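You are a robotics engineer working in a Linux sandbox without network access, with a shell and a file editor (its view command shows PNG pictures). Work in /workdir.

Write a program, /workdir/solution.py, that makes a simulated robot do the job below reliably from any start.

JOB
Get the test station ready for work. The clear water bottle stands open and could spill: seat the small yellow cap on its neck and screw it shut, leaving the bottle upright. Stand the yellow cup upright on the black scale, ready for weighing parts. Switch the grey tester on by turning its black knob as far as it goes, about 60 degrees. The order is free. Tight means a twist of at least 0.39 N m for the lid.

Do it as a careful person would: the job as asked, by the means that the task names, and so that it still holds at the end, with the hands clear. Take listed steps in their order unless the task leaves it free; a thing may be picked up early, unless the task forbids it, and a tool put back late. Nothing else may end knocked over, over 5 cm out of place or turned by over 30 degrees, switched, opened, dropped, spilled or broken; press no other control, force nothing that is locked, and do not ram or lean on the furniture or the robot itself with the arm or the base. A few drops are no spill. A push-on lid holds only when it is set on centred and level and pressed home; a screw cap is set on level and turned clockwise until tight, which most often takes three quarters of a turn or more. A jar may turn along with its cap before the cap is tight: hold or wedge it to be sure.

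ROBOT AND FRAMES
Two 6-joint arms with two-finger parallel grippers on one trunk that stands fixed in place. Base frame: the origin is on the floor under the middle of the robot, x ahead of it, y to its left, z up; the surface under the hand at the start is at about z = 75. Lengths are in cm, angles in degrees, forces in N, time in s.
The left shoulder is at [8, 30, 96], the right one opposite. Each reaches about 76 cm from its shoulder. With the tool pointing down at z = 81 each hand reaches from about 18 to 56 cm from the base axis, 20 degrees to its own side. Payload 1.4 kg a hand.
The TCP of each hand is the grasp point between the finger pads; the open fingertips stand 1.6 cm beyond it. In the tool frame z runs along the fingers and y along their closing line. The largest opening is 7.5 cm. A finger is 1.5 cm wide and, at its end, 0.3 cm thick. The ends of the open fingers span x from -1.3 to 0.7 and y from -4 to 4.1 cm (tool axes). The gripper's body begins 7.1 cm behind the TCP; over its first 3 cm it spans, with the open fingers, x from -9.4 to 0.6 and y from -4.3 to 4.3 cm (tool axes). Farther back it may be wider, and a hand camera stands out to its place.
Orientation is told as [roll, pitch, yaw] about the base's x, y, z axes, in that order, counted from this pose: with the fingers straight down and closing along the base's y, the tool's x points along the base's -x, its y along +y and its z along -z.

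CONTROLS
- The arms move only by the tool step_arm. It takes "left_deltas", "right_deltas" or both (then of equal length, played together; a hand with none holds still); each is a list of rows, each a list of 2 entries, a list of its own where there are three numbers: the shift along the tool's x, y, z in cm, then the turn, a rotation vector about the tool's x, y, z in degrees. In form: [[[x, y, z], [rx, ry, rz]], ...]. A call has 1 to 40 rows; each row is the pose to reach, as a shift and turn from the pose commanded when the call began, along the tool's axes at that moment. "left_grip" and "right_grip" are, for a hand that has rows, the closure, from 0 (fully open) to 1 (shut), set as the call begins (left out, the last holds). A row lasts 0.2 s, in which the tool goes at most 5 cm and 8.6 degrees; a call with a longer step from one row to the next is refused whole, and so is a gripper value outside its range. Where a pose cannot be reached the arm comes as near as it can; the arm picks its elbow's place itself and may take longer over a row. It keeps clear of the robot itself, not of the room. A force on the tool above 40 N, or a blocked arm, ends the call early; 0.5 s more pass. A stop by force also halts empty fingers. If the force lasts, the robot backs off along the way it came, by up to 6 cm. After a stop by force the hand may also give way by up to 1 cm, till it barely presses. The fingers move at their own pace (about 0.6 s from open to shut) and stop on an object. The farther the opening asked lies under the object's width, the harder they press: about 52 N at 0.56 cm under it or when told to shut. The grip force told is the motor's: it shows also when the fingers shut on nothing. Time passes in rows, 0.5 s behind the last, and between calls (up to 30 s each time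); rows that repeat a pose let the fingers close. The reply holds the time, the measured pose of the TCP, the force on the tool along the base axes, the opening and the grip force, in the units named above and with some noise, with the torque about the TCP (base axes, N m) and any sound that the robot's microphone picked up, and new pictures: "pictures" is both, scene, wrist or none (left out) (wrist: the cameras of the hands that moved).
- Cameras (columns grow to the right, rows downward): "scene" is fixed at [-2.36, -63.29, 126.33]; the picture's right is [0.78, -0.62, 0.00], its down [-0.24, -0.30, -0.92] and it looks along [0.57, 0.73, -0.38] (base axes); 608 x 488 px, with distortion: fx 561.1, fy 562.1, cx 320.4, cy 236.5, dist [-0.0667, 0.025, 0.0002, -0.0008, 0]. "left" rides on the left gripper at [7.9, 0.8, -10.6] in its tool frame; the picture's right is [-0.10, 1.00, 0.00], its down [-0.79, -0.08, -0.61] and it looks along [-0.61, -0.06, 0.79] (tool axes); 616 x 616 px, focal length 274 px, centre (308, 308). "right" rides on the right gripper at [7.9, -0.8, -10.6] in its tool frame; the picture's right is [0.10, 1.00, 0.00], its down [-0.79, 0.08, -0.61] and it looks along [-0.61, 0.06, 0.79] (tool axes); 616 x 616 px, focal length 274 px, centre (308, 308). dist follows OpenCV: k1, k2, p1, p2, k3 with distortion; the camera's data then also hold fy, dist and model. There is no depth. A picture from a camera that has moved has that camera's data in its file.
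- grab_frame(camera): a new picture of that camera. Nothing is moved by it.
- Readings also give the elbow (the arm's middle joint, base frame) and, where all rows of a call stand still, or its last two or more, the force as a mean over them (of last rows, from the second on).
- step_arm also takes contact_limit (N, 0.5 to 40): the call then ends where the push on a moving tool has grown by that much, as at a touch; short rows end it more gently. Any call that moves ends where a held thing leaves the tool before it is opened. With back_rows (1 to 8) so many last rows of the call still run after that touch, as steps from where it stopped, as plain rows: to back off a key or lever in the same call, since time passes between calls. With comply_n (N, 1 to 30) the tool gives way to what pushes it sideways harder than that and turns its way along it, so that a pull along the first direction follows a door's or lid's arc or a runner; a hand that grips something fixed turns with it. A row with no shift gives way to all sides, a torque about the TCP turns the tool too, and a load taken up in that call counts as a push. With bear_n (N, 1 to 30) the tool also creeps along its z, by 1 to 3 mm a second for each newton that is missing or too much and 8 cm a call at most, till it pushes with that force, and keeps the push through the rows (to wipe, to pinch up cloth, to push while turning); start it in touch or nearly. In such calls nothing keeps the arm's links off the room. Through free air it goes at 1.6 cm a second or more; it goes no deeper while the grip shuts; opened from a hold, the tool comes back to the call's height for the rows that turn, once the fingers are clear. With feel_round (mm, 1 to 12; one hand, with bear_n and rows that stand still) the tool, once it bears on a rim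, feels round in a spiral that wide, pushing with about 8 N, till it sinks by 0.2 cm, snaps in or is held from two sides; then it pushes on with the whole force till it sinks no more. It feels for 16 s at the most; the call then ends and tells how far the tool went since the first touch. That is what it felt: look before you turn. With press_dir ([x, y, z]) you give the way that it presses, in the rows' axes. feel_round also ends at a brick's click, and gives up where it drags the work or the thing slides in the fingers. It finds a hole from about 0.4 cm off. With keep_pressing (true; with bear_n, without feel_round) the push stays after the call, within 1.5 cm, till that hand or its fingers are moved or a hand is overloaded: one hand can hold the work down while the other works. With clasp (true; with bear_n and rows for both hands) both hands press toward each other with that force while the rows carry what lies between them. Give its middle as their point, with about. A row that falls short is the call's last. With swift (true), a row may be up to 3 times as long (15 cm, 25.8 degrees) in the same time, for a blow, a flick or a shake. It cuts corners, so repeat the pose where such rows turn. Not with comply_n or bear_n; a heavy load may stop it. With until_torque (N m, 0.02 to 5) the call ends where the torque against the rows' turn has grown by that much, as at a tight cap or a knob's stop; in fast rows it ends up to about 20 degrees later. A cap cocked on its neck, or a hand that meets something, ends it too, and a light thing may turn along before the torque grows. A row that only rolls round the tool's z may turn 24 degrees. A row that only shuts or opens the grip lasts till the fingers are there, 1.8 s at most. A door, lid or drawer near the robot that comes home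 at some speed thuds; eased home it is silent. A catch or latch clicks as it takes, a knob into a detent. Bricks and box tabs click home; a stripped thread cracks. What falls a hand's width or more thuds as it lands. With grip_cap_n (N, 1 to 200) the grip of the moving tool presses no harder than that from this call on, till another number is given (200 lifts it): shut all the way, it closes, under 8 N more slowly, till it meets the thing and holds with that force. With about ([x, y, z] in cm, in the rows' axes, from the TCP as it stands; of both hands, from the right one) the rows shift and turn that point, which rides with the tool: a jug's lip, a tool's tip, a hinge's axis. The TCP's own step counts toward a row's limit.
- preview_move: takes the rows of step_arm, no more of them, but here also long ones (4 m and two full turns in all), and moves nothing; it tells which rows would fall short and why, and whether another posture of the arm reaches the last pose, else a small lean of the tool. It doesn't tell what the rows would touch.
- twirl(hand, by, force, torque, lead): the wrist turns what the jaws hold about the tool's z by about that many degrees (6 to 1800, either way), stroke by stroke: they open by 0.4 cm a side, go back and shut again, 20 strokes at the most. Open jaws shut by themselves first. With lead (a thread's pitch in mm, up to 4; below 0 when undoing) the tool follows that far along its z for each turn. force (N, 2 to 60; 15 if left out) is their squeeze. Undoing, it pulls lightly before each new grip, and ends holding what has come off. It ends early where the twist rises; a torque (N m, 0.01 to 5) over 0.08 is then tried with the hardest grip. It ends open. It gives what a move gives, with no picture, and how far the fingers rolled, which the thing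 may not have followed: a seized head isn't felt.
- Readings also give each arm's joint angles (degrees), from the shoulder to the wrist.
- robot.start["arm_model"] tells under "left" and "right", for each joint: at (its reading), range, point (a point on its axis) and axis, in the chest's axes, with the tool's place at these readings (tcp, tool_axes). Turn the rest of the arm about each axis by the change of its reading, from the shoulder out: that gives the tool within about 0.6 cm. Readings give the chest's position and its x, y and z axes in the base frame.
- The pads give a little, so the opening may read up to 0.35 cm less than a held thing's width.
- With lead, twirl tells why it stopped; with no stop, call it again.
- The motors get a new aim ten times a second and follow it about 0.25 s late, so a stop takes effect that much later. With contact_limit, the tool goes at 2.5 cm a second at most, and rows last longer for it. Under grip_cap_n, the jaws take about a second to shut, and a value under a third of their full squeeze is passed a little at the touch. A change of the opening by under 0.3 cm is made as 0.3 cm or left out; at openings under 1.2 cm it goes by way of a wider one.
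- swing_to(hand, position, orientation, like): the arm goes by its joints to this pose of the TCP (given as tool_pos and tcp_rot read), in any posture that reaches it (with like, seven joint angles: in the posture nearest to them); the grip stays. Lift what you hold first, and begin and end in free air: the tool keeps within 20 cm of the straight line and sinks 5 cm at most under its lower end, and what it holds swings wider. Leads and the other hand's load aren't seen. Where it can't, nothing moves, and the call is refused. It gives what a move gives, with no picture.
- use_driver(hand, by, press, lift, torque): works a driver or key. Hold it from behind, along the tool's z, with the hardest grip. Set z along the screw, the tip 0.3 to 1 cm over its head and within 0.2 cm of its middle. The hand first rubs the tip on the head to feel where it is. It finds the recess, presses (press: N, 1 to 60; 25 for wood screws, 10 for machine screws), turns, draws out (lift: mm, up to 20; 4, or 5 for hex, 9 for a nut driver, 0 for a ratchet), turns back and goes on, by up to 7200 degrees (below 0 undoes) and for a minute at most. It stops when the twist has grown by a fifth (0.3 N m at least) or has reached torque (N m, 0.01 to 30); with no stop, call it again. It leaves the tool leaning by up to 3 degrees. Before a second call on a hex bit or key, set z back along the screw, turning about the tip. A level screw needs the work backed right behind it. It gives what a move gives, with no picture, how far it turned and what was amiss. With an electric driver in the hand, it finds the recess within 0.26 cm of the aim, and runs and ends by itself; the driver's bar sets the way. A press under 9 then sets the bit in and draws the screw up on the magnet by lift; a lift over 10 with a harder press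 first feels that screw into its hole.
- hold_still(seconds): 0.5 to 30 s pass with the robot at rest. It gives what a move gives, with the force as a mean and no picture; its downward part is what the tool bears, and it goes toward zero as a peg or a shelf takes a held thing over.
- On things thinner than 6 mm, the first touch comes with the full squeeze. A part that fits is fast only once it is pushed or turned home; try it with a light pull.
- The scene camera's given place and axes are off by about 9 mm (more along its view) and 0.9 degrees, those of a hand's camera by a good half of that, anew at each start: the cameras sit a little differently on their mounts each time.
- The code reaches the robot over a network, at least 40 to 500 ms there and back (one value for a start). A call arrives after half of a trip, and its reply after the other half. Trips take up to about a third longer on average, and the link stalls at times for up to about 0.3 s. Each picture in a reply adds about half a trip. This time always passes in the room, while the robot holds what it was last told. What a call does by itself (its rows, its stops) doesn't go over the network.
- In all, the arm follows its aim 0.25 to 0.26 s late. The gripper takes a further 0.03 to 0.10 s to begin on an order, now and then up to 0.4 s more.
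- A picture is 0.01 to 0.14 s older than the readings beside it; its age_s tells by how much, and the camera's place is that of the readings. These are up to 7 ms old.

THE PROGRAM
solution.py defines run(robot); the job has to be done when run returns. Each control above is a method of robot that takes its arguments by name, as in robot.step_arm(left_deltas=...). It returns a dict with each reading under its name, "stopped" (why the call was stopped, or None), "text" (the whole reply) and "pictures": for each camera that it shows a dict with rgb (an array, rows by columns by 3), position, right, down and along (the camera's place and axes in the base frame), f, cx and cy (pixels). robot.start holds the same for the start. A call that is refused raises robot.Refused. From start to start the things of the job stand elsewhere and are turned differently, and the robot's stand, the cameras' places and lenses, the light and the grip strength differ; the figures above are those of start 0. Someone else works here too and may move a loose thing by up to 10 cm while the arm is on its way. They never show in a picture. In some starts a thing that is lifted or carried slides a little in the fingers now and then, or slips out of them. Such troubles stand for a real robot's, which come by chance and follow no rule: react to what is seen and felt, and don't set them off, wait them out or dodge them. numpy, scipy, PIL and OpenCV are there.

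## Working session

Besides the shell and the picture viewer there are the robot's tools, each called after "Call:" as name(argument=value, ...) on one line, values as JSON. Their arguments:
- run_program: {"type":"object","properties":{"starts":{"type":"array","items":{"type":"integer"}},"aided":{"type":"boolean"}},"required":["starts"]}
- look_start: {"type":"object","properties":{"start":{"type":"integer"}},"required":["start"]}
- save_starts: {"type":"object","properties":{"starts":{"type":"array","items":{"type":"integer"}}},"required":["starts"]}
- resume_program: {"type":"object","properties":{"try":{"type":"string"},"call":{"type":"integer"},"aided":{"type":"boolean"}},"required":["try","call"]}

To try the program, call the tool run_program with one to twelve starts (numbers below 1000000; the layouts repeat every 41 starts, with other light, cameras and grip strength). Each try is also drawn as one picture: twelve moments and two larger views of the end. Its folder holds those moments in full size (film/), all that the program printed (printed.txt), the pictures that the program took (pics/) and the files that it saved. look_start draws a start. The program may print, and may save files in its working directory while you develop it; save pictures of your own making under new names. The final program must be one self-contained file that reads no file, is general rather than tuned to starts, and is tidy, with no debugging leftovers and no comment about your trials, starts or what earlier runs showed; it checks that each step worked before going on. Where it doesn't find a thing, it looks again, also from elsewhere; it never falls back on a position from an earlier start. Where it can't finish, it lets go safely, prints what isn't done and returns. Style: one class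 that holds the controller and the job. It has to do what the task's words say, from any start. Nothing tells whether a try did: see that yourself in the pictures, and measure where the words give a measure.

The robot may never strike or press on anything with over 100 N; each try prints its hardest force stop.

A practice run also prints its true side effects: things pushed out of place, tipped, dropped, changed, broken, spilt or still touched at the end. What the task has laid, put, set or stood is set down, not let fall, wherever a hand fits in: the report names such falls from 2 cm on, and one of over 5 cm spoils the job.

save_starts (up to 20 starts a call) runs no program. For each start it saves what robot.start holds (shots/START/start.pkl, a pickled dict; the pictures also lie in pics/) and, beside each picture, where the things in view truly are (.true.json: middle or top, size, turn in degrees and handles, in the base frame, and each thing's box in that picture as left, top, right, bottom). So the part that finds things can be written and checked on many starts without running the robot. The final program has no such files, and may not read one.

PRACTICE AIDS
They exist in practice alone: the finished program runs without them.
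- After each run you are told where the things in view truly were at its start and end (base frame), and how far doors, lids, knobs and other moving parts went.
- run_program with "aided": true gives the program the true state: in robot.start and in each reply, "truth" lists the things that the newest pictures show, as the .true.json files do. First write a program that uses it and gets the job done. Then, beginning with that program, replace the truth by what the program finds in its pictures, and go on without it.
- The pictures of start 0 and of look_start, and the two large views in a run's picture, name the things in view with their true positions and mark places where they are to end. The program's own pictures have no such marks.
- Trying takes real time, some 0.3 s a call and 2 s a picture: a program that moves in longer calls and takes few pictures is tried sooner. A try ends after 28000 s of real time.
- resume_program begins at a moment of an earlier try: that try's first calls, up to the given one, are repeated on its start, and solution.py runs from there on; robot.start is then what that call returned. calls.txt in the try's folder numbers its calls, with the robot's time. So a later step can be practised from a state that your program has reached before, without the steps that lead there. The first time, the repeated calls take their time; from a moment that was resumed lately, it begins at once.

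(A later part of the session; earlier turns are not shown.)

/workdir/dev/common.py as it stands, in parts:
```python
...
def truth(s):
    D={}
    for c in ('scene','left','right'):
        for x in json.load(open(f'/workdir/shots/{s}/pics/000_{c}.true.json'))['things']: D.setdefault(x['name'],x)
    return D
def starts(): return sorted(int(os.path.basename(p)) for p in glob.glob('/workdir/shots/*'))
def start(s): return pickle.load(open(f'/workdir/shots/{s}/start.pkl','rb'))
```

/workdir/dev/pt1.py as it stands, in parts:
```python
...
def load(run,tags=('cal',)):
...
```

```bash
cd /workdir; cat src/b_see.py; cat dev/pt1.py
```

```text
# The left hand camera's nominal mount and the open gripper's edges that it sees (tool frame).
# The right hand is the mirror image of the left.
FOCAL, CENTRE, PIXELS = 274.5, 307.5, 616
LENS_PLACE = np.array([8.0, 0.8, -10.63])
LENS_AXES = Rotation.from_matrix(
    [[-0.097, -0.787, -0.609], [0.995, -0.077, -0.060], [0.0, -0.612, 0.791]]).as_matrix()
GRIPPER_EDGES = np.array([
    [-0.35, -3.65, 1.42, -6.08, -4.03, -4.69], [0.72, -4.0, 1.31, 0.69, -4.48, -1.13],
    [0.71, -4.51, -1.3, 0.72, -6.2, -5.36], [0.7, -6.24, -5.47, 0.7, -6.26, -6.15],
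    [0.11, -6.21, -6.26, -4.86, -6.2, -6.25], [-0.58, 3.73, 1.25, -4.69, 3.98, -3.28],
    [0.69, 4.11, 1.24, 0.71, 4.53, -1.15], [0.75, 4.59, -1.47, 0.72, 6.02, -4.88],
    [0.57, 6.2, -5.2, 0.58, 6.22, -6.92], [0.74, 6.3, -6.95, -3.32, 6.34, -6.92],
    [0.8, 0.95, -6.46, 0.79, 2.75, -6.45], [-0.07, 0.19, -6.46, 0.46, 0.27, -7.34],
    [0.07, -2.19, -7.11, 0.03, 0.39, -7.1], [-3.16, -3.66, -8.63, -9.25, -3.74, -8.59],
    [-1.79, 3.72, -8.63, -8.06, 3.72, -8.63], [0.61, -4.24, 1.7, 0.77, -3.88, 1.37],
    [0.3, 4.2, 2.16, 0.62, 4.05, 1.58]]).reshape(-1, 2, 3)

# Sizes of the things, from the middle of their foot. The tester's origin lies under its knob
# and the scale's under its middle; their x points away from the user.
CAP_RADIUS, CAP_HEIGHT = 1.6, 1.3
CUP_FOOT, CUP_RIM, CUP_HEIGHT = 2.85, 3.65, 10.0
BOTTLE_RADIUS, BOTTLE_HEIGHT, RING_TOP = 3.2, 21.3, 20.2
SCALE_HEIGHT, PAN_MIDDLE = 1.8, np.array([1.9, 0.0, 1.8])
KNOB_HEIGHT = 4.0
YELLOW, BRIGHT, DARK, ANY = range(4)


def lathe(*profile):
    """Points of a body of revolution, from pairs of radius and height."""
    turn = np.linspace(0, 2 * np.pi, 72, endpoint=False)
    return np.vstack([np.c_[r * np.cos(turn), r * np.sin(turn), np.full(72, z)] for r, z in profile])


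def block(xs, ys, zs):
    return np.array(list(itertools.product(xs, ys, zs)), float)


def part(points, contrast, count, keep="all"):
    """A convex piece whose outline shows by a contrast; keep tells which stretch of it counts."""
    return {"points": points, "contrast": contrast, "count": count, "keep": keep}


SHAPES = {
    "cap": [part(lathe((CAP_RADIUS, 0.0), (CAP_RADIUS, 1.18), (1.5, CAP_HEIGHT)), YELLOW, 40)],
    "cup": [part(lathe((2.6, 0.0), (CUP_FOOT, 0.3), (CUP_RIM, CUP_HEIGHT)), YELLOW, 60)],
    "bottle": [part(lathe((1.6, 19.8), (1.6, RING_TOP)), YELLOW, 48, "near"),
               part(lathe((3.15, 6.3), (3.15, 11.3)), ANY, 64, "sides")],
    "tester": [part(block((-6.84, -2.43), (-1.86, 3.74), (0.84,)), YELLOW, 20),
               part(block((-6.84, -2.43), (4.71, 10.34), (0.84,)), YELLOW, 20),
               part(block((0.03,), (-3.38, 11.84), (0.91, 7.24)), BRIGHT, 32, "front"),
               part(lathe((1.17, 0.0))[:, ::-1] + [-0.15, 0.0, KNOB_HEIGHT], DARK, 12, "front")],
    "scale": [part(block((-9.95, -7.46), (-3.16, 2.96), (SCALE_HEIGHT,)), BRIGHT, 24),
              part(np.vstack([lathe((2.0, 0.3), (2.0, SCALE_HEIGHT)) + corner
                              for corner in block((-9.0, 9.0), (-6.5, 6.5), (0.0,))]), ANY, 40)],
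}


def project(view, points):
    local = (points - view["place"]) @ view["axes"]
    return CENTRE + FOCAL * local[..., :2] / np.maximum(local[..., 2:], 0.5)


def cast(view, pixels, height):
    """Where the rays through these pixels meet a level plane (far off if they never do)."""
    rays = np.concatenate([(pixels - CENTRE) / FOCAL, np.ones(pixels.shape[:-1] + (1,))], -1) @ view["axes"].T
    reach = (height - view["place"][2]) / np.where(rays[..., 2:] == 0, 1e-9, rays[..., 2:])
    return view["place"] + rays * np.where(reach > 0, reach, 1e4)


def sample(image, pixels, order=1):
    return map_coordinates(image, [pixels[..., 1], pixels[..., 0]], order=order, mode="nearest")


def in_sight(view, pixels):
    inside = np.all((pixels > 3) & (pixels < PIXELS - 4), -1)
    return inside & (sample(view["hidden"], pixels, 0) == 0)


def peak_offsets(response, offsets):
    """The strength and the sub-pixel place of the highest peak in each row."""
    top = response.max(1, keepdims=True)
    near = abs(offsets - offsets[response.argmax(1)][:, None]) < 2
    weight = np.maximum(response - 0.7 * top, 0) * near
    return top[:, 0], weight @ offsets / (weight.sum(1) + 1e-9)


def fit_mount(hand, images):
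    """The place and axes of a hand's camera in its tool frame, from the gripper's own edges."""
    tensor = 0.0
    for image in images:
        level = cv2.GaussianBlur(np.log(np.float32(image[:, ::SIDE[hand]]) + 12), (0, 0), 0.8)
        gx, gy = cv2.Sobel(level, -1, 1, 0) / 8, cv2.Sobel(level, -1, 0, 1) / 8
        terms = np.dstack([(gx * gx).sum(2), (gx * gy).sum(2), (gy * gy).sum(2)])
        size = np.sqrt(terms[..., :1] + terms[..., 2:] + 1e-9)
        tensor = tensor + terms / (size * (0.06 + size)) / len(images)

    def strength(field, pixels, normal, order):
        xx, xy, yy = (sample(field[..., k], pixels, order) for k in range(3))
        return xx * normal[..., 0] ** 2 + 2 * xy * normal[..., 0] * normal[..., 1] + yy * normal[..., 1] ** 2

    counts = [8] * 15 + [2, 2]
    edges = np.repeat(GRIPPER_EDGES, counts, 0)
    along = np.concatenate([(np.arange(n) + 0.5) / n for n in counts])[:, None]
    points = edges[:, 0] + along * (edges[:, 1] - edges[:, 0])
    view = {"place": LENS_PLACE, "axes": LENS_AXES}
    normal = unit(project(view, edges[:, 1]) - project(view, edges[:, 0]))[:, ::-1] * [1, -1]
    shifts = block(*[np.arange(-1.95, 2, 0.15)] * 3)
    shifts = shifts[norm(shifts) < 2.2]
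    score = strength(cv2.GaussianBlur(tensor, (0, 0), 2.5), project(view, points - shifts[:, None]), normal, 0)
    error = np.r_[0.0, 0.0, 0.0, shifts[score.mean(1).argmax()]]

    def seen(e):
        return project({"place": LENS_PLACE + e[3:], "axes": rotation(e[:3]) @ LENS_AXES}, points)

    for width in (7, 5, 3, 2, 2):
        offsets = np.arange(-width, width + 0.1, 0.25)
        pixels = seen(error)
        top, gap = peak_offsets(
            strength(tensor, pixels[:, None] + offsets[:, None] * normal[:, None], normal[:, None], 1), offsets)
        slope = np.stack([((seen(error + step) - pixels) * normal).sum(1) for step in np.eye(6) * 1e-3], 1) * 1e3
        change = np.zeros(6)
        for _ in range(5):
            weight = (top > 0.2) / (1 + ((gap - slope @ change) * 5 / width) ** 2)
            change = np.linalg.solve(slope.T * weight @ slope + np.eye(6), slope.T * weight @ gap - error)
        error += change
    mirror = np.array([1.0, SIDE[hand], 1.0])
    axes = mirror[:, None] * (rotation(error[:3]) @ LENS_AXES) * [SIDE[hand], 1.0, 1.0]
    return mirror * (LENS_PLACE + error[3:]), axes


def gripper_mask(mount, gap):
    """The pixels that the hand's own fingers and body hide."""
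    finger = np.array([[0.8, -0.1, 1.7], [-0.8, -0.1, 1.7], [0.8, 0.5, 1.7], [0.8, 1.0, -1.2], [0.8, 2.7, -5.3],
                       [0.8, 2.7, -7.0], [0.8, -0.1, -7.0], [-9.4, -0.1, -6.0], [-9.4, 2.7, -7.0]])
    bodies = [(finger + [0, gap / 2, 0]) * [1, side, 1] for side in (-1, 1)]
    bodies.append(block((0.9, -9.4), (-4.4, 4.4), (-6.3, -12.5)))
    mask = np.zeros((PIXELS, PIXELS), np.uint8)
    for body in bodies:
        pixels = project({"place": mount[0], "axes": mount[1]}, body)
        cv2.fillConvexPoly(mask, cv2.convexHull(np.int32(pixels)), 1)
    return cv2.dilate(mask, np.ones((5, 5)))


def picture_layers(rgb):
    """The colours and the layers in which the things stand out."""
    colour = cv2.GaussianBlur(np.float32(rgb), (0, 0), 0.7)
    grey = colour.mean(2)
    yellow = colour[..., :2].min(2) - colour[..., 2]
    return {"colour": colour, "grey": grey, "yellowness": yellow / (grey + 15),
            "layers": (yellow, grey + colour[..., 0] - colour[..., 2], -grey)}


def outline(view, parts, foot, axes):
    """Points along the outlines of a thing's parts, with their outward normals and part numbers."""
    found = []
    toward = view["place"] - foot
    for index, piece in enumerate(parts):
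        points = foot + piece["points"] @ axes.T
        if ((points - view["place"]) @ view["axes"][:, 2]).min() < 2:
            continue
        if piece["keep"] == "front" and unit(toward) @ axes[:, 0] > -0.3:
            continue
        corners = points[cv2.convexHull(np.float32(project(view, points)), returnPoints=False)[:, 0]]
        corners = np.vstack([corners, corners[:1]])
        sides = np.diff(project(view, corners), axis=0)
        run = np.r_[0, np.cumsum(norm(sides))]
        at = (np.arange(piece["count"]) + 0.5) * run[-1] / piece["count"]
        k = np.clip(np.searchsorted(run, at) - 1, 0, len(sides) - 1)
        chord = corners[k + 1] - corners[k]
        spots = corners[k] + ((at - run[k]) / (norm(sides)[k] + 1e-9))[:, None] * chord
        keep = np.ones(len(spots), bool)
        if piece["keep"] == "near":
            keep = ((spots - foot) @ axes)[:, :2] @ unit((toward @ axes)[:2]) > -0.35
        elif piece["keep"] == "sides":
            keep = abs(unit(chord) @ axes[:, 2]) > 0.9
        found.append((spots[keep], unit(sides[k])[keep, ::-1] * [1, -1], np.full(keep.sum(), index)))
    if not found:
        return np.zeros((0, 3)), np.zeros((0, 2)), np.zeros(0, int)
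    return tuple(np.concatenate(column) for column in zip(*found))


def contrast(view, kinds, inner, outer, order):
    """How well each pair of pixels shows the kind of edge that is looked for there."""
    out = np.zeros(inner.shape[:-1])
    for kind in set(kinds):
        rows = kinds == kind
        layers = view["layers"][kind:kind + 1] or [view["colour"][..., k] for k in range(3)]
        steps = np.stack([sample(one, inner[rows], order) - sample(one, outer[rows], order) for one in layers], -1)
        out[rows] = steps[..., 0] if kind != ANY else 0.6 * norm(steps) + 2 * abs(steps[..., 1] - steps[..., 0])
    return out


def pixel_slope(view, points, normal):
    """How far each point's image moves along its normal for a shift of the point."""
    local = (points - view["place"]) @ view["axes"]
    slope = np.c_[normal, -(normal * local[:, :2]).sum(1) / local[:, 2]] * FOCAL / local[:, 2:]
    return slope @ view["axes"].T


def fit_shape(view, parts, foot, axes, spread=1.2, give=(3.0, 3.0, 6.0)):
    """Moves a thing's outline onto the picture's edges; give is how readily it turns about x, y, z."""
    points, normal, index = outline(view, parts, foot, axes)
    if in_sight(view, project(view, points)).sum() < 10:
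        return None
    contrasts = np.array([piece["contrast"] for piece in parts])
    ray = points.mean(0) - view["place"]
    across = unit(np.cross(ray, view["axes"][:, 1]))
    grid = np.linspace(-spread, spread, 11)
    shifts = block(grid, grid, grid[1::2] * 2) @ np.array([across, np.cross(unit(ray), across), unit(ray)])
    pixels = project(view, points[:, None] + shifts)
    reach = np.clip(0.12 * spread * FOCAL / norm(ray), 1.5, 4.0) * normal[:, None]
    score = np.clip(contrast(view, contrasts[index], pixels - reach, pixels + reach, 0), 0, 40)
    score = np.where(in_sight(view, pixels), score, 10).mean(0) - 0.3 * norm(shifts) / spread
    foot, first_axes = foot + shifts[score.argmax()], axes
    stiffness = np.diag(np.r_[1 / np.radians(give), 0.5, 0.5, 0.5] ** 2) * 0.25
    for width in (5.0, 4.0, 3.0, 2.0, 2.0):
        points, normal, index = outline(view, parts, foot, axes)
        pixels = project(view, points)
        shown = in_sight(view, pixels)
        if shown.sum() < 10:
            return None
        offsets = np.arange(-width, width + 0.1, 0.25)
        line = pixels[:, None] + offsets[:, None] * normal[:, None]
        top, gap = peak_offsets(
            contrast(view, contrasts[index], line - normal[:, None], line + normal[:, None], 1), offsets)
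        sharp = shown & (top > 5 + 0.08 * sample(view["grey"], pixels)) & (abs(gap) < width - 0.4)
        middle = points.mean(0)
        slope = pixel_slope(view, points, normal)
        slope = np.c_[np.cross(points - middle, slope), slope]
        turned, change = np.r_[np.radians(rotvec(axes @ first_axes.T)), 0, 0, 0], np.zeros(6)
        for _ in range(5):
            weight = sharp / (1 + ((gap - slope @ change) * 3.5 / width) ** 2)
            change = np.linalg.solve(slope.T * weight @ slope + stiffness, slope.T * weight @ gap - stiffness @ turned)
        turn = rotation(np.degrees(change[:3]))
        foot, axes = middle + turn @ (foot - middle) + change[3:], turn @ axes
    good = sharp & (abs(gap - slope @ change) < 0.7 + 8.0 / norm(ray))
    tally = [np.bincount(index[rows], minlength=len(parts)) for rows in (good, shown, slice(None))]
    points = middle + (points - middle) @ turn.T + change[3:]
    return {"foot": foot, "axes": axes, "support": tally[0] / np.maximum(tally[1], 1),
            "shown": tally[1] / np.maximum(tally[2], 1), "score": good.sum() - 0.7 * (shown & ~good).sum(),
            "points": ((points - foot) @ axes)[good], "pixels": (pixels + gap[:, None] * normal)[good],
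            "normal": normal[good], "part": index[good]}


def blobs(view, mask, least=12):
    """The outer contours of a mask's patches, away from the gripper."""
    contours = cv2.findContours(np.uint8(mask & (view["hidden"] == 0)), cv2.RETR_EXTERNAL, cv2.CHAIN_APPROX_NONE)[0]
    return [np.float64(cv2.convexHull(c)[:, 0]) for c in contours if len(c) >= least]


def area(polygon):
    return cv2.contourArea(cv2.convexHull(np.float32(polygon)))


def round_guesses(view, name, floor):
    """Feet at which the cap, the cup or the bottle's ring would make one of the yellow patches."""
    body = SHAPES[name][0]["points"]
    for patch in blobs(view, view["yellowness"] > 0.3):
        foot = cast(view, (patch.min(0) + patch.max(0)) / 2, floor + body[:, 2].mean()) * [1, 1, 0] + floor * UP
        if norm(foot - view["place"]) < 85:
            ratio = area(patch) / (area(project(view, foot + body)) + 1)
            if (0.12 if name == "bottle" else 0.45) < ratio < 1.8:
                yield foot, 0.0


def level_boxes(view, mask, height, length, width):
    """The middles and outward headings of the patches that are level rectangles of about this size."""
    for patch in blobs(view, mask, 30):
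        flat = cast(view, patch, height)
        middle, size, angle = cv2.minAreaRect(np.float32(flat[:, :2]))
        if 0.75 < max(size) / length < 1.3 and 0.65 < min(size) / width < 1.45 and area(flat[:, :2]) > 0.75 * np.prod(size):
            angle += 90 * (size[0] > size[1])
            outward = bearing(np.array(middle))
            yield np.r_[middle, TABLE], outward + (angle - outward + 90) % 180 - 90


def guesses(view, name, floor):
    """Rough feet and headings at which the picture may show this thing."""
    if name == "tester":
        for middle, heading in level_boxes(view, view["yellowness"] > 0.3, TABLE + 0.84, 5.6, 4.4):
            for pad in SHAPES[name][:2]:
                yield middle - about(2, heading) @ pad["points"].mean(0) * [1, 1, 0], heading
    elif name == "scale":
        around = cv2.medianBlur(np.uint8(view["grey"]), 61)
        lit = cv2.morphologyEx(np.uint8(view["grey"] > 1.45 * around + 12), cv2.MORPH_CLOSE, np.ones((3, 3)))
        for middle, heading in level_boxes(view, lit > 0, TABLE + SCALE_HEIGHT, 6.1, 2.5):
            yield middle - about(2, heading) @ SHAPES[name][0]["points"].mean(0) * [1, 1, 0], heading
    else:
        yield from round_guesses(view, name, floor)

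import sys,pickle,glob,time
sys.path.insert(0,'/workdir/dev')
exec(open('/workdir/src/a_geom.py').read()+open('/workdir/src/b_see.py').read())
np.set_printoptions(precision=2,suppress=True,linewidth=220)
NAMES={'cap':'lid','cup':'plastic cup','bottle':'water bottle','tester':'tester power knob','scale':'bench scale'}
def tpose(T,n):
    t=T.get(NAMES[n])
    if t is None: return None
    if n=='tester': return np.r_[t['pivot'][:2],75.],bearing(np.array(t['axis']))
    return np.r_[t['centre'][:2],75.],(t['yaw']+90 if n=='scale' else 0)
def load(run,tags=('cal',)):
    log=pickle.load(open(run+'/log.pkl','rb'));T={};V=[]
    for l in log:
        for t in l[3] or []: T.setdefault(t['name'],t)
    for tag,r,pics,tr,cmd in log:
        for h in SIDE:
            if pics and h in pics and (tag in tags or tag=='start'):
                V.append(dict(h=h,tag=tag,rgb=pics[h]['rgb'],r=r,p=np.array(r[h+'_tool_pos']),R=Rotation.from_euler('xyz',r[h+'_tcp_rot'],degrees=True).as_matrix()@TOOL_DOWN))
    return V,T
if __name__=='__main__':
  for run in sys.argv[1:]:
    V,T=load(run);M={}
    for h in SIDE:
        t=time.time();M[h]=fit_mount(h,[v['rgb'] for v in V if v['h']==h][:3]);print(run,h,M[h][0]-LENS_PLACE*[1,SIDE[h],1],round(time.time()-t,2))
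    for i,v in enumerate(V):
        m=M[v['h']];view=dict(place=v['p']+v['R']@m[0],axes=v['R']@m[1],hidden=gripper_mask(m,7.5),**picture_layers(v['rgb']));t=time.time();out=[]
        for n in SHAPES:
            tp=tpose(T,n)
            for f,hd in guesses(view,n,TABLE):
                F=fit_shape(view,SHAPES[n],f,about(2,hd))
                if F is None or tp is None: continue
                ok=norm((F['foot']-tp[0])[:2])<(7 if n!='tester' else 5)
                if ok or F['support'][0]>.5: out.append(f"{'' if ok else '!!'}{n}{F['support']}{F['shown'].round(1) if F['shown'].min()<.9 else ''}z{F['foot'][2]-75:.1f}")
        print(' ',i,v['h'][0],f'{time.time()-t:.1f}',' '.join(out).replace('0.','.').replace('  ',' '))
```

```bash
cd /workdir; cat dev/exb.py; cat dev/survey0.py; ls dev runs
```

```text
import sys,pickle
sys.path.insert(0,'/workdir/src')
from a_geom import *
np.set_printoptions(precision=2,suppress=True,linewidth=220)
def say(*a):
    with open('log.txt','a') as f: print(*a,file=f)
CAL={2:{'right':(0.64,0.17,0.84,-4.85,-1.5,2.0,-2.04,-0.27,0.94),'left':(0.45,2.79,-2.68,-5.21,1.25,-2.51,-3.62,-0.6,1.62)}}
class X:
    def __init__(s,robot,cal):
        s.r=robot; s.now=robot.start; s.log=[]; s.cal={h:np.array(cal[h]) for h in SIDE}
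        s.aim={h:s.reading(h) for h in SIDE}; s.tr={}; s.keep('start',robot.start)
    def reading(s,h): return np.array(s.now[h+'_tool_pos']),Rotation.from_euler('xyz',s.now[h+'_tcp_rot'],degrees=True).as_matrix()@TOOL_DOWN
    def q(s,h): return inverse(h,*s.reading(h))
    def fk(s,h,q): p,R,_=forward(h,q+s.cal[h][:6]); return p+s.cal[h][6:],R
    def ik(s,h,p,R): return inverse(h,np.array(p,float)-s.cal[h][6:],R)-s.cal[h][:6]
    def pose(s,h): return s.fk(h,s.q(h))
    def keep(s,tag,r):
        if 'time_s' in r: s.now=r
        s.log.append((tag,{k:v for k,v in s.now.items() if k!='pictures'},r.get('pictures'),r.get('truth'),dict(s.aim)))
        if r.get('pictures'):
            for t in r.get('truth') or []: s.tr[t['name']]=t
        return r
    def save(s): pickle.dump(s.log,open('log.pkl','wb'))
    def show(s,h,tag,r):
        p,R=s.pose(h);pm,Rm=s.reading(h)
        say(f"{r['time_s']:.1f}",tag,h[0],p,'lag',pm-s.aim[h][0],rotvec(Rm@s.aim[h][1].T),'F',r[h+'_ft_force'],'T',r[h+'_torque'],'gap',r[h+'_finger_gap'],r[h+'_gripper_force'],r['stopped'] or '')
        extra=[l for l in r['text'].split('\n') if not l.startswith(('left_','right_','chest','time_s','left joints','right joints'))]
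        if extra: say('    ',extra)
        if r.get('pictures') and r.get('truth'):
            for t in r['truth']:
                if t['name'] in('lid','water bottle','plastic cup','tester power knob'): say('      ',t['name'],t.get('centre'),t.get('yaw'),t.get('tilt'),t.get('now',''))
    def play(s,h,Q,tag,grip=None,pic=None,**kw):
        Q=np.array(Q)
        if not (np.all(Q>JOINT_LOW-8) and np.all(Q<JOINT_HIGH+4)): say('LIMIT',tag,Q.min(0),Q.max(0)); raise RuntimeError(tag)
        P,R,_=forward(h,Q); p0,R0=s.aim[h]
        rows=[[(R0.T@(p-p0)).tolist(),rotvec(R0.T@r).tolist()] for p,r in zip(P,R)]
        if grip is not None: kw[h+'_grip']=grip
        if pic: kw['pictures']=pic
        r=s.r.step_arm(**{h+'_deltas':rows},**kw); s.aim[h]=(P[-1],R[-1]); s.keep(tag,r); s.show(h,tag,r)
        if r['stopped'] or 'bear_n' in kw: s.aim[h]=s.reading(h)
        return r
    def lagged(s,h,Q):
        qm=s.q(h);lag=inverse(h,*s.aim[h])-qm;out=[];prev=qm
        for q in Q:
            d=q-prev;sg=np.sign(d)*(abs(d)>.03);prev=q
            lag=np.where(sg==0,lag,sg*np.clip(sg*lag,.85*DEAD_BAND,2.2*DEAD_BAND));out.append(q+lag)
        return np.array(out)
    def jgo(s,h,p,R,tag='jgo',**kw):
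        q0=s.q(h);q1=s.ik(h,p,R);n=2
        while True:
            t=np.linspace(0,1,n+1)[:,None];Q=q0+(q1-q0)*(t*t*(3-2*t));P,RR,_=forward(h,Q)
            if norm(np.diff(P,axis=0)).max()<4 and norm(rotvec(flip(RR[:-1])@RR[1:])).max()<7: break
            n+=1
        return s.play(h,s.lagged(h,Q[1:]),tag,**kw)
    def line(s,h,p,R=None,tag='line',step=1.,**kw):
        p0,R0=s.pose(h);R=R0 if R is None else R;v=rotvec(R@R0.T);p=np.array(p,float)
        n=int(max(2,np.ceil(norm(p-p0)/step),np.ceil(norm(v)/step/3)));t=np.linspace(0,1,n+1)[1:,None]
        return s.play(h,s.lagged(h,s.ik(h,p0+t*(p-p0),rotation(t*v)@R0)),tag,**kw)
    def settle(s,h,p,R,tol=.06,n=5):
        for i in range(n):
            p0,R0=s.pose(h)
            if norm(p-p0)<tol and norm(rotvec(R@R0.T))<.3: break
            s.line(h,p,R,'settle')
    def grip(s,h,g,n=1,**kw):
        return s.play(h,[inverse(h,*s.aim[h])]*n,'grip',grip=g,**kw)
    def shot(s,cam,h=None):
        r=s.keep('shot',s.r.grab_frame(camera=cam))
        for t in r.get('truth') or []:
            if t['name'] in('lid','water bottle','plastic cup','tester power knob'): say('      ',t['name'],t.get('centre'),t.get('yaw'),t.get('tilt'),t.get('now',''))
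        return r
def restore(x,run):
    for l in pickle.load(open(f'/workdir/runs/{run}/log.pkl','rb')):
        if abs(l[1]['time_s']-x.now['time_s'])<.02: x.aim=dict(l[4])
def press(x,h,n,rows=3,**kw):
    R=x.aim[h][1]; Rt=x.pose(h)[1]
    return x.play(h,[inverse(h,*x.aim[h])]*rows,'press',bear_n=n,press_dir=(Rt.T@-UP).tolist(),**kw)
def stroke(x,h,c,ang,step=6,dz=0,**kw):
    p,R=x.pose(h);q0=x.q(h);n=int(np.ceil(abs(ang)/step));t=np.linspace(0,1,n+1)[1:];D=about(2,t*ang)
    Q=x.ik(h,c+D@(p-c)+t[:,None]*[0,0,dz],D@R)
    if 'bear_n' in kw: kw['press_dir']=(R.T@-UP).tolist()
    return x.play(h,x.lagged(h,Q),f'stroke{ang}',**kw)
def arc(x,h,c,off,h0,h1,pitch,z0=0,z1=0,step=6,**kw):
    n=max(2,int(np.ceil(abs(h1-h0)/step)));t=np.linspace(0,1,n+1)[1:];G=facing(h0+t*(h1-h0),pitch+0*t)
    Q=x.ik(h,c+(z0+t*(z1-z0))[:,None]*UP-G@off,G); d=np.diff(np.vstack([x.q(h),Q]),axis=0)
    return x.play(h,Q+np.clip(d/.3,-1,1)*DEAD_BAND*.8,f'arc{h1}',**kw)
import sys; sys.path.insert(0,'/workdir/dev')
from exb import *
def poses(s):
    return [([30,16*s,104],-10*s,15),([47,15*s,103],-8*s,25),([44,22*s,103],-50*s,28),([46,40*s,103],25*s,25),([30,48*s,103],55*s,22)]
def run(robot):
    x=X(robot,{h:np.zeros(9) for h in SIDE})
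    try:
        for h in SIDE:
            p,_=x.pose(h); x.line(h,p+[0,0,14],facing(0,28 if p[0]<45 else 36),step=3)
        for h,s in SIDE.items():
            for p,hd,pt in poses(s): x.jgo(h,p,facing(hd,pt),tag='cal',pic='wrist')
            x.jgo(h,[30,38*s,104],facing(15*s,25))
    finally: x.save()
dev:
__pycache__
ba.py
ba2.pkl
ba2.py
common.py
crop.py
errfit.py
ex.py
exb.py
gripS.npy
grip_model.py
kin.py
lag.py
mont.py
pt1.py
summ.py
survey0.py

runs:
002_start1
005_start0
006_start10
007_start19
007_start2
008_start2
009_start2
010_start2
011_start2
012_start2
013_start2
014_start2
015_start2
016_start2
017_start2
018_start101
018_start104
018_start106
018_start108
018_start111
018_start115
018_start116
018_start117
```

```bash
cd /workdir; cat dev/summ.py; cat dev/common.py; ls shots/0 shots/0/pics; python3 - <<'E'
import json,glob
f=glob.glob('shots/0/pics/*scene*.true.json')[0]
d=json.load(open(f))
print(json.dumps(d)[:5000])
E
```

```text
import json,pickle,sys,glob,os
import numpy as np
for s in sorted(int(os.path.basename(p)) for p in glob.glob('shots/*')):
    t=json.load(open(f'shots/{s}/pics/000_scene.true.json'))['things']
    D={x['name']:x for x in t}
    for c in ('left','right'):
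        for x in json.load(open(f'shots/{s}/pics/000_{c}.true.json'))['things']: D.setdefault(x['name'],x)
    d=pickle.load(open(f'shots/{s}/start.pkl','rb'))
    g=lambda n,k: D[n].get(k) if n in D else None
    print(s,'cup',g('plastic cup','centre'),g('plastic cup','size'),g('plastic cup','tilt'),'bot',g('water bottle','centre'),g('water bottle','size'),'lid',g('lid','centre'),g('lid','size'),g('lid','tilt'),'pan',g('bench scale pan','top'),g('bench scale pan','size'),g('bench scale pan','yaw'),'knob',g('tester power knob','centre'),g('tester power knob','axis'))
    print('     ',d['left_tool_pos'],d['right_tool_pos'],d['pictures']['scene']['position'],d['pictures']['scene']['along'],d['pictures']['scene']['f'],d['pictures']['left']['f'],d['pictures']['right']['f'],sorted(set(D)-{'plastic cup','water bottle','lid','bench scale pan','tester power knob','bench scale'}) if s<3 else '')
import pickle,json,glob,os,numpy as np,cv2
def truth(s):
    D={}
    for c in ('scene','left','right'):
        for x in json.load(open(f'/workdir/shots/{s}/pics/000_{c}.true.json'))['things']: D.setdefault(x['name'],x)
    return D
def starts(): return sorted(int(os.path.basename(p)) for p in glob.glob('/workdir/shots/*'))
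def start(s): return pickle.load(open(f'/workdir/shots/{s}/start.pkl','rb'))
shots/0:
pics
start.pkl

shots/0/pics:
000_left.json
000_left.png
000_left.true.json
000_right.json
000_right.png
000_right.true.json
000_scene.json
000_scene.png
000_scene.true.json
{"time_s": 0.0, "things": [{"name": "plastic cup", "centre": [36.9, -5.9, 80.0], "size": [7.4, 7.2, 10.0], "yaw": -5.0, "tilt": 0, "foot_top_z": [75.0, 85.0], "box": [252, 307, 306, 391]}, {"name": "bench scale pan", "top": [62.8, -23.2, 76.8], "size": [14.6, 14.0], "yaw": -135.0}, {"name": "tester power knob", "centre": [74.2, -6.6, 79.0], "handles": [[73.8, -6.2, 79.0]], "moves": "turns", "axis": [0.71, -0.71, 0.0], "pivot": [74.7, -7.1, 79.0], "now": 0.0, "shut_open": [0.0, 60.0]}, {"name": "water bottle", "centre": [60.7, 9.7, 85.6], "size": [6.4, 6.4, 21.3], "yaw": -34.0, "tilt": 0, "foot_top_z": [75.0, 96.3], "box": [320, 183, 356, 299]}, {"name": "rubber stamp", "centre": [43.8, -39.6, 78.9], "size": [6.2, 3.2, 7.8], "yaw": -125.0, "tilt": 0, "foot_top_z": [75.0, 82.8], "handles": [[43.8, -39.6, 81.1]], "box": [483, 442, 527, 496]}, {"name": "batch card", "centre": [33.9, -32.5, 75.1], "size": [12.7, 7.6, 0.2], "yaw": -131.0, "tilt": 0, "foot_top_z": [75.0, 75.2], "box": [361, 460, 430, 497]}, {"name": "marker pen", "centre": [49.5, -32.5, 75.9], "size": [13.5, 2.0, 1.8], "yaw": -50.0, "tilt": 0, "foot_top_z": [75.0, 76.8], "box": [429, 421, 541, 452]}, {"name": "test switch lever", "centre": [42.5, -21.2, 75.3], "handles": [[42.8, -21.8, 75.3]], "moves": "turns", "axis": [0.0, 0.0, 1.0], "pivot": [42.1, -20.3, 75.3], "now": -0.0, "shut_open": [0.0, 16.0], "box": [374, 413, 388, 419]}, {"name": "test switch", "centre": [43.5, -20.2, 75.3], "size": [2.1, 2.0, 0.7], "yaw": -135.0, "tilt": 0, "foot_top_z": [75.0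, 75.7], "box": [373, 404, 388, 418]}, {"name": "bench scale tare button", "centre": [51.5, -19.7, 76.9], "handles": [[51.5, -19.7, 77.1]], "moves": "slides", "axis": [0.0, 0.0, -1.0], "now": -0.0, "shut_open": [0.0, 0.2], "box": [413, 371, 426, 381]}, {"name": "sponge", "centre": [38.2, -49.5, 76.6], "corners": [[43.2, -51.5, 75.3], [38.1, -44.1, 75.3], [33.2, -47.6, 76.7], [38.3, -54.9, 77.9]], "top_z": 78.2}, {"name": "ink pad", "centre": [25.3, -42.6, 75.8], "size": [11.0, 14.4, 1.6], "yaw": -135.0, "tilt": 0, "foot_top_z": [75.0, 76.6]}, {"name": "bench scale", "centre": [61.5, -21.9, 75.9], "size": [17.0, 22.0, 1.8], "yaw": -135.0, "tilt": 0, "foot_top_z": [75.0, 76.8], "box": [403, 326, 563, 403]}, {"name": "switch wire", "centre": [54.2, -10.7, 75.1], "corners": [[64.2, -1.8, 75.1], [64.2, -1.8, 75.1], [44.6, -20.0, 75.3], [44.6, -20.0, 75.3]], "top_z": 75.3, "box": [385, 332, 390, 404]}, {"name": "lid", "centre": [62.9, 20.5, 75.6], "size": [3.2, 3.2, 1.3], "yaw": -135.0, "tilt": 0, "foot_top_z": [75.0, 76.3], "box": [305, 261, 320, 273]}, {"name": "switch wire", "centre": [52.9, -9.4, 75.1], "corners": [[44.1, -19.5, 75.3], [61.7, 0.7, 75.1], [61.7, 0.7, 75.1], [44.1, -19.5, 75.3]], "top_z": 75.3, "box": [373, 309, 381, 404]}]}
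```

View /workdir/start0/pics/000_scene.png

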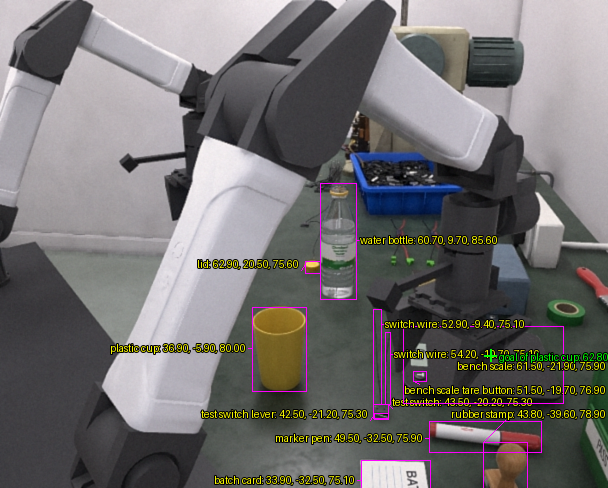

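```bash
cd /workdir; cat > dev/lay.py <<'E'
import sys; sys.path.insert(0,'/workdir/dev')
from common import *
L={}
for s in starts():
    D=truth(s); L.setdefault(s%41,{})
    for k,v in D.items(): L[s%41].setdefault(k,v)
import glob
for f in glob.glob('/workdir/runs/018_*/log.pkl'):
    s=int(f.split('start')[1].split('/')[0])
    for l in pickle.load(open(f,'rb')):
        for t in l[3] or []: L[s%41].setdefault(t['name'],t)
pickle.dump(L,open('/workdir/dev/layouts.pkl','wb'))
def f(D,n,k):
    return '%5.1f %5.1f'%tuple(D[n][k][:2]) if n in D else '    ?      '
for s in sorted(L):
    D=L[s]; d=start(s)
    print('%2d'%s,'cup',f(D,'plastic cup','centre'),'bot',f(D,'water bottle','centre'),'cap',f(D,'lid','centre'),'pan',f(D,'bench scale pan','top'),'knob',f(D,'tester power knob','pivot'),D['tester power knob']['axis'][:2] if 'tester power knob' in D else '', 'L%d,%d,%d'%tuple(np.round(d['left_tool_pos'])))
print(sorted({k for D in L.values() for k in D}))
E
python3 dev/lay.py
```

```text
 0 cup  36.9  -5.9 bot  60.7   9.7 cap  62.9  20.5 pan  62.8 -23.2 knob  74.7  -7.1 [0.71, -0.71] L40,30,88
 1 cup  34.6  -2.1 bot  55.4   4.6 cap  59.4  17.0 pan  59.3 -26.7 knob  71.2 -10.7 [0.71, -0.71] L40,30,89
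 2 cup  30.3  -9.5 bot  50.5   8.8 cap  62.9  20.5 pan  62.8 -23.2 knob  74.7  -7.1 [0.71, -0.71] L40,30,89
 3 cup  36.6 -16.8 bot  47.9  10.5 cap  62.9  20.5 pan  62.8 -23.2 knob  74.7  -7.1 [0.71, -0.71] L40,30,89
 4 cup  41.6  -6.4 bot  56.4   6.3 cap     ?       pan  59.3 -26.7 knob  71.2 -10.7 [0.71, -0.71] L40,30,88
 5 cup  31.7 -14.3 bot  58.2   4.2 cap  66.5  17.0 pan  66.3 -26.7 knob  78.3 -10.7 [0.71, -0.71] L40,30,89
 6 cup  31.4 -13.6 bot  47.8   7.5 cap  62.9  20.5 pan  62.8 -23.2 knob  74.7  -7.1 [0.71, -0.71] L40,30,88
 7 cup  48.3  -4.9 bot  44.5   6.0 cap  62.9  20.5 pan  62.8 -23.2 knob  74.7  -7.1 [0.71, -0.71] L40,30,89
 8 cup  42.7   2.3 bot  55.2  13.7 cap  62.9  20.5 pan  62.8 -23.2 knob  74.7  -7.1 [0.71, -0.71] L40,30,89
 9 cup  37.8 -12.2 bot  49.3   3.7 cap  62.9  20.5 pan  62.8 -23.2 knob  74.7  -7.1 [0.71, -0.71] L40,30,88
10 cup  42.8 -20.5 bot  42.6   8.6 cap  40.0  29.0 pan  70.8  -2.0 knob  67.9  17.8 [1.0, 0.0] L40,30,88
11 cup  43.2  -3.6 bot  52.3   7.6 cap  59.4  17.0 pan  59.3 -26.7 knob  71.2 -10.7 [0.71, -0.71] L40,30,89
12 cup  39.4  -8.8 bot  56.4  10.1 cap  62.9  20.5 pan  62.8 -23.2 knob  74.7  -7.1 [0.71, -0.71] L39,30,89
13 cup  33.2   0.1 bot  47.7  18.7 cap  62.9  20.5 pan  62.8 -23.2 knob  74.7  -7.1 [0.71, -0.71] L40,30,88
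14 cup  42.4   0.1 bot  52.0  12.0 cap  62.9  20.5 pan  62.8 -23.2 knob  74.7  -7.1 [0.71, -0.71] L40,30,89
15 cup  36.8  -0.1 bot  45.5   7.1 cap  59.4  17.0 pan  59.3 -26.7 knob  71.2 -10.7 [0.71, -0.71] L40,30,89
16 cup  26.0 -12.7 bot  50.7  24.0 cap  59.4  17.0 pan  59.3 -26.7 knob  71.2 -10.7 [0.71, -0.71] L31,30,88
17 cup  30.8  -1.7 bot  48.1  21.2 cap  59.4  17.0 pan  59.3 -26.7 knob  71.2 -10.7 [0.71, -0.71] L40,30,89
18 cup  39.8  -2.2 bot  52.5   3.7 cap  62.9  20.5 pan  62.8 -23.2 knob  74.7  -7.1 [0.71, -0.71] L40,30,89
19 cup  39.7  -8.1 bot  59.6   8.7 cap  62.9  20.5 pan  62.8 -23.2 knob  74.7  -7.1 [0.71, -0.71] L40,30,89
20 cup  40.0   1.6 bot  52.6   6.9 cap  62.9  20.5 pan  62.8 -23.2 knob  74.7  -7.1 [0.71, -0.71] L40,30,89
21 cup  35.0 -14.8 bot  52.6  18.4 cap  62.9  20.5 pan  62.8 -23.2 knob  74.7  -7.1 [0.71, -0.71] L40,30,89
22 cup  48.1 -13.0 bot  48.1   3.8 cap  62.9  13.4 pan  62.8 -30.3 knob  74.7 -14.2 [0.71, -0.71] L40,30,88
23 cup  30.2 -16.9 bot  56.5   9.7 cap  62.9  20.5 pan  62.8 -23.2 knob  74.7  -7.1 [0.71, -0.71] L40,30,89
24 cup  22.4 -29.4 bot  41.4 -29.0 cap  59.0 -35.0 pan  28.0 -65.8 knob  47.8 -62.9 [0.0, -1.0] L40,30,89
25 cup  41.7 -12.2 bot  52.0   7.4 cap  62.9  13.4 pan  62.8 -30.3 knob  74.7 -14.2 [0.71, -0.71] L40,30,89
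26 cup  39.6 -16.0 bot  58.5  23.3 cap  66.5  17.0 pan  66.3 -26.7 knob  78.3 -10.7 [0.71, -0.71] L40,30,88
27 cup  38.7  -4.6 bot  55.9  13.2 cap  62.9  20.5 pan  62.8 -23.2 knob  74.7  -7.1 [0.71, -0.71] L40,30,89
28 cup  33.6  -3.2 bot  53.1   2.8 cap  62.9  20.5 pan  62.8 -23.2 knob  74.7  -7.1 [0.71, -0.71] L39,30,89
29 cup  40.2 -10.5 bot  24.3  14.4 cap  35.0  34.0 pan  65.8   3.0 knob  62.9  22.8 [1.0, 0.0] L40,30,89
30 cup  45.6  -6.0 bot  55.6  16.2 cap  62.9  20.5 pan  62.8 -23.2 knob  74.7  -7.1 [0.71, -0.71] L39,30,89
31 cup  46.0  -4.6 bot  44.3  10.9 cap  62.9  13.4 pan  62.8 -30.3 knob  74.7 -14.2 [0.71, -0.71] L40,30,89
32 cup  38.0  -6.3 bot  55.4  27.0 cap  62.9  20.5 pan  62.8 -23.2 knob  74.7  -7.1 [0.71, -0.71] L40,30,89
33 cup  47.5 -13.1 bot  35.4 -12.0 cap  45.0  14.0 pan  75.8 -17.0 knob  72.9   2.8 [1.0, 0.0] L40,30,88
34 cup  47.1 -21.0 bot  38.7  -6.8 cap  50.0  19.0 pan  80.8 -12.0 knob  77.9   7.8 [1.0, 0.0] L40,30,89
35 cup  33.9 -20.9 bot  53.5  27.8 cap  62.9  20.5 pan  62.8 -23.2 knob  74.7  -7.1 [0.71, -0.71] L40,30,88
36 cup  35.2 -12.0 bot  53.2  13.9 cap  62.9  20.5 pan  62.8 -23.2 knob  74.7  -7.1 [0.71, -0.71] L39,30,89
37 cup  30.4  -5.7 bot  47.7   2.4 cap  62.9  20.5 pan  62.8 -23.2 knob  74.7  -7.1 [0.71, -0.71] L40,30,89
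38 cup  31.8 -17.8 bot  42.1   1.4 cap  62.9  13.4 pan  62.8 -30.3 knob  74.7 -14.2 [0.71, -0.71] L40,30,89
39 cup  37.9  -2.3 bot  42.8   7.8 cap  62.9  20.5 pan  62.8 -23.2 knob  74.7  -7.1 [0.71, -0.71] L40,30,89
40 cup  30.3 -13.6 bot  43.3   7.6 cap  62.9  20.5 pan  62.8 -23.2 knob  74.7  -7.1 [0.71, -0.71] L40,30,89
['batch card', 'bench scale', 'bench scale pan', 'bench scale tare button', 'black wire', 'ferrite core', 'first switch lever', 'front wire end of the test switch', 'ink pad', 'lid', 'marker pen', 'micro switch', 'oil can', 'parts bin', 'plastic cup', 'pliers', 'plug block', 'rear wire end of the test switch', 'red wire', 'rubber stamp', 'spare micro switch', 'sponge', 'switch wire', 'tenth switch lever', 'test switch', 'test switch lever', 'tester power knob', 'thin wire end', 'water bottle']
```

```bash
cd /workdir; ls runs/018_start108 runs/018_start108/pics | head -50; cat dev/mont.py; python3 dev/mont.py /tmp/m.png 4 0.6 $(ls runs/018_start108/pics/*left.png runs/018_start108/pics/*right.png)
```

```text
runs/018_start108:
calls.txt
film
film.png
log.pkl
log.txt
pics
printed.txt
solution.py

runs/018_start108/pics:
000_left.json
000_left.png
000_right.json
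000_right.png
000_scene.json
000_scene.png
003_left.json
003_left.png
005_left.json
005_left.png
006_left.json
006_left.png
008_left.json
008_left.png
009_left.json
009_left.png
012_right.json
012_right.png
014_right.json
014_right.png
015_right.json
015_right.png
017_right.json
017_right.png
018_right.json
018_right.png
import sys,cv2,numpy as np
out=sys.argv[1]; nc=int(sys.argv[2]); sc=float(sys.argv[3])
ims=[cv2.imread(p) for p in sys.argv[4:]]
H=max(i.shape[0] for i in ims);W=max(i.shape[1] for i in ims)
ims=[cv2.resize(cv2.copyMakeBorder(i,0,H-i.shape[0],0,W-i.shape[1],0),None,fx=sc,fy=sc,interpolation=cv2.INTER_AREA if sc<1 else cv2.INTER_CUBIC) for i in ims]
while len(ims)%nc: ims.append(ims[0]*0)
cv2.imwrite(out,np.vstack([np.hstack(ims[i:i+nc]) for i in range(0,len(ims),nc)]))
```

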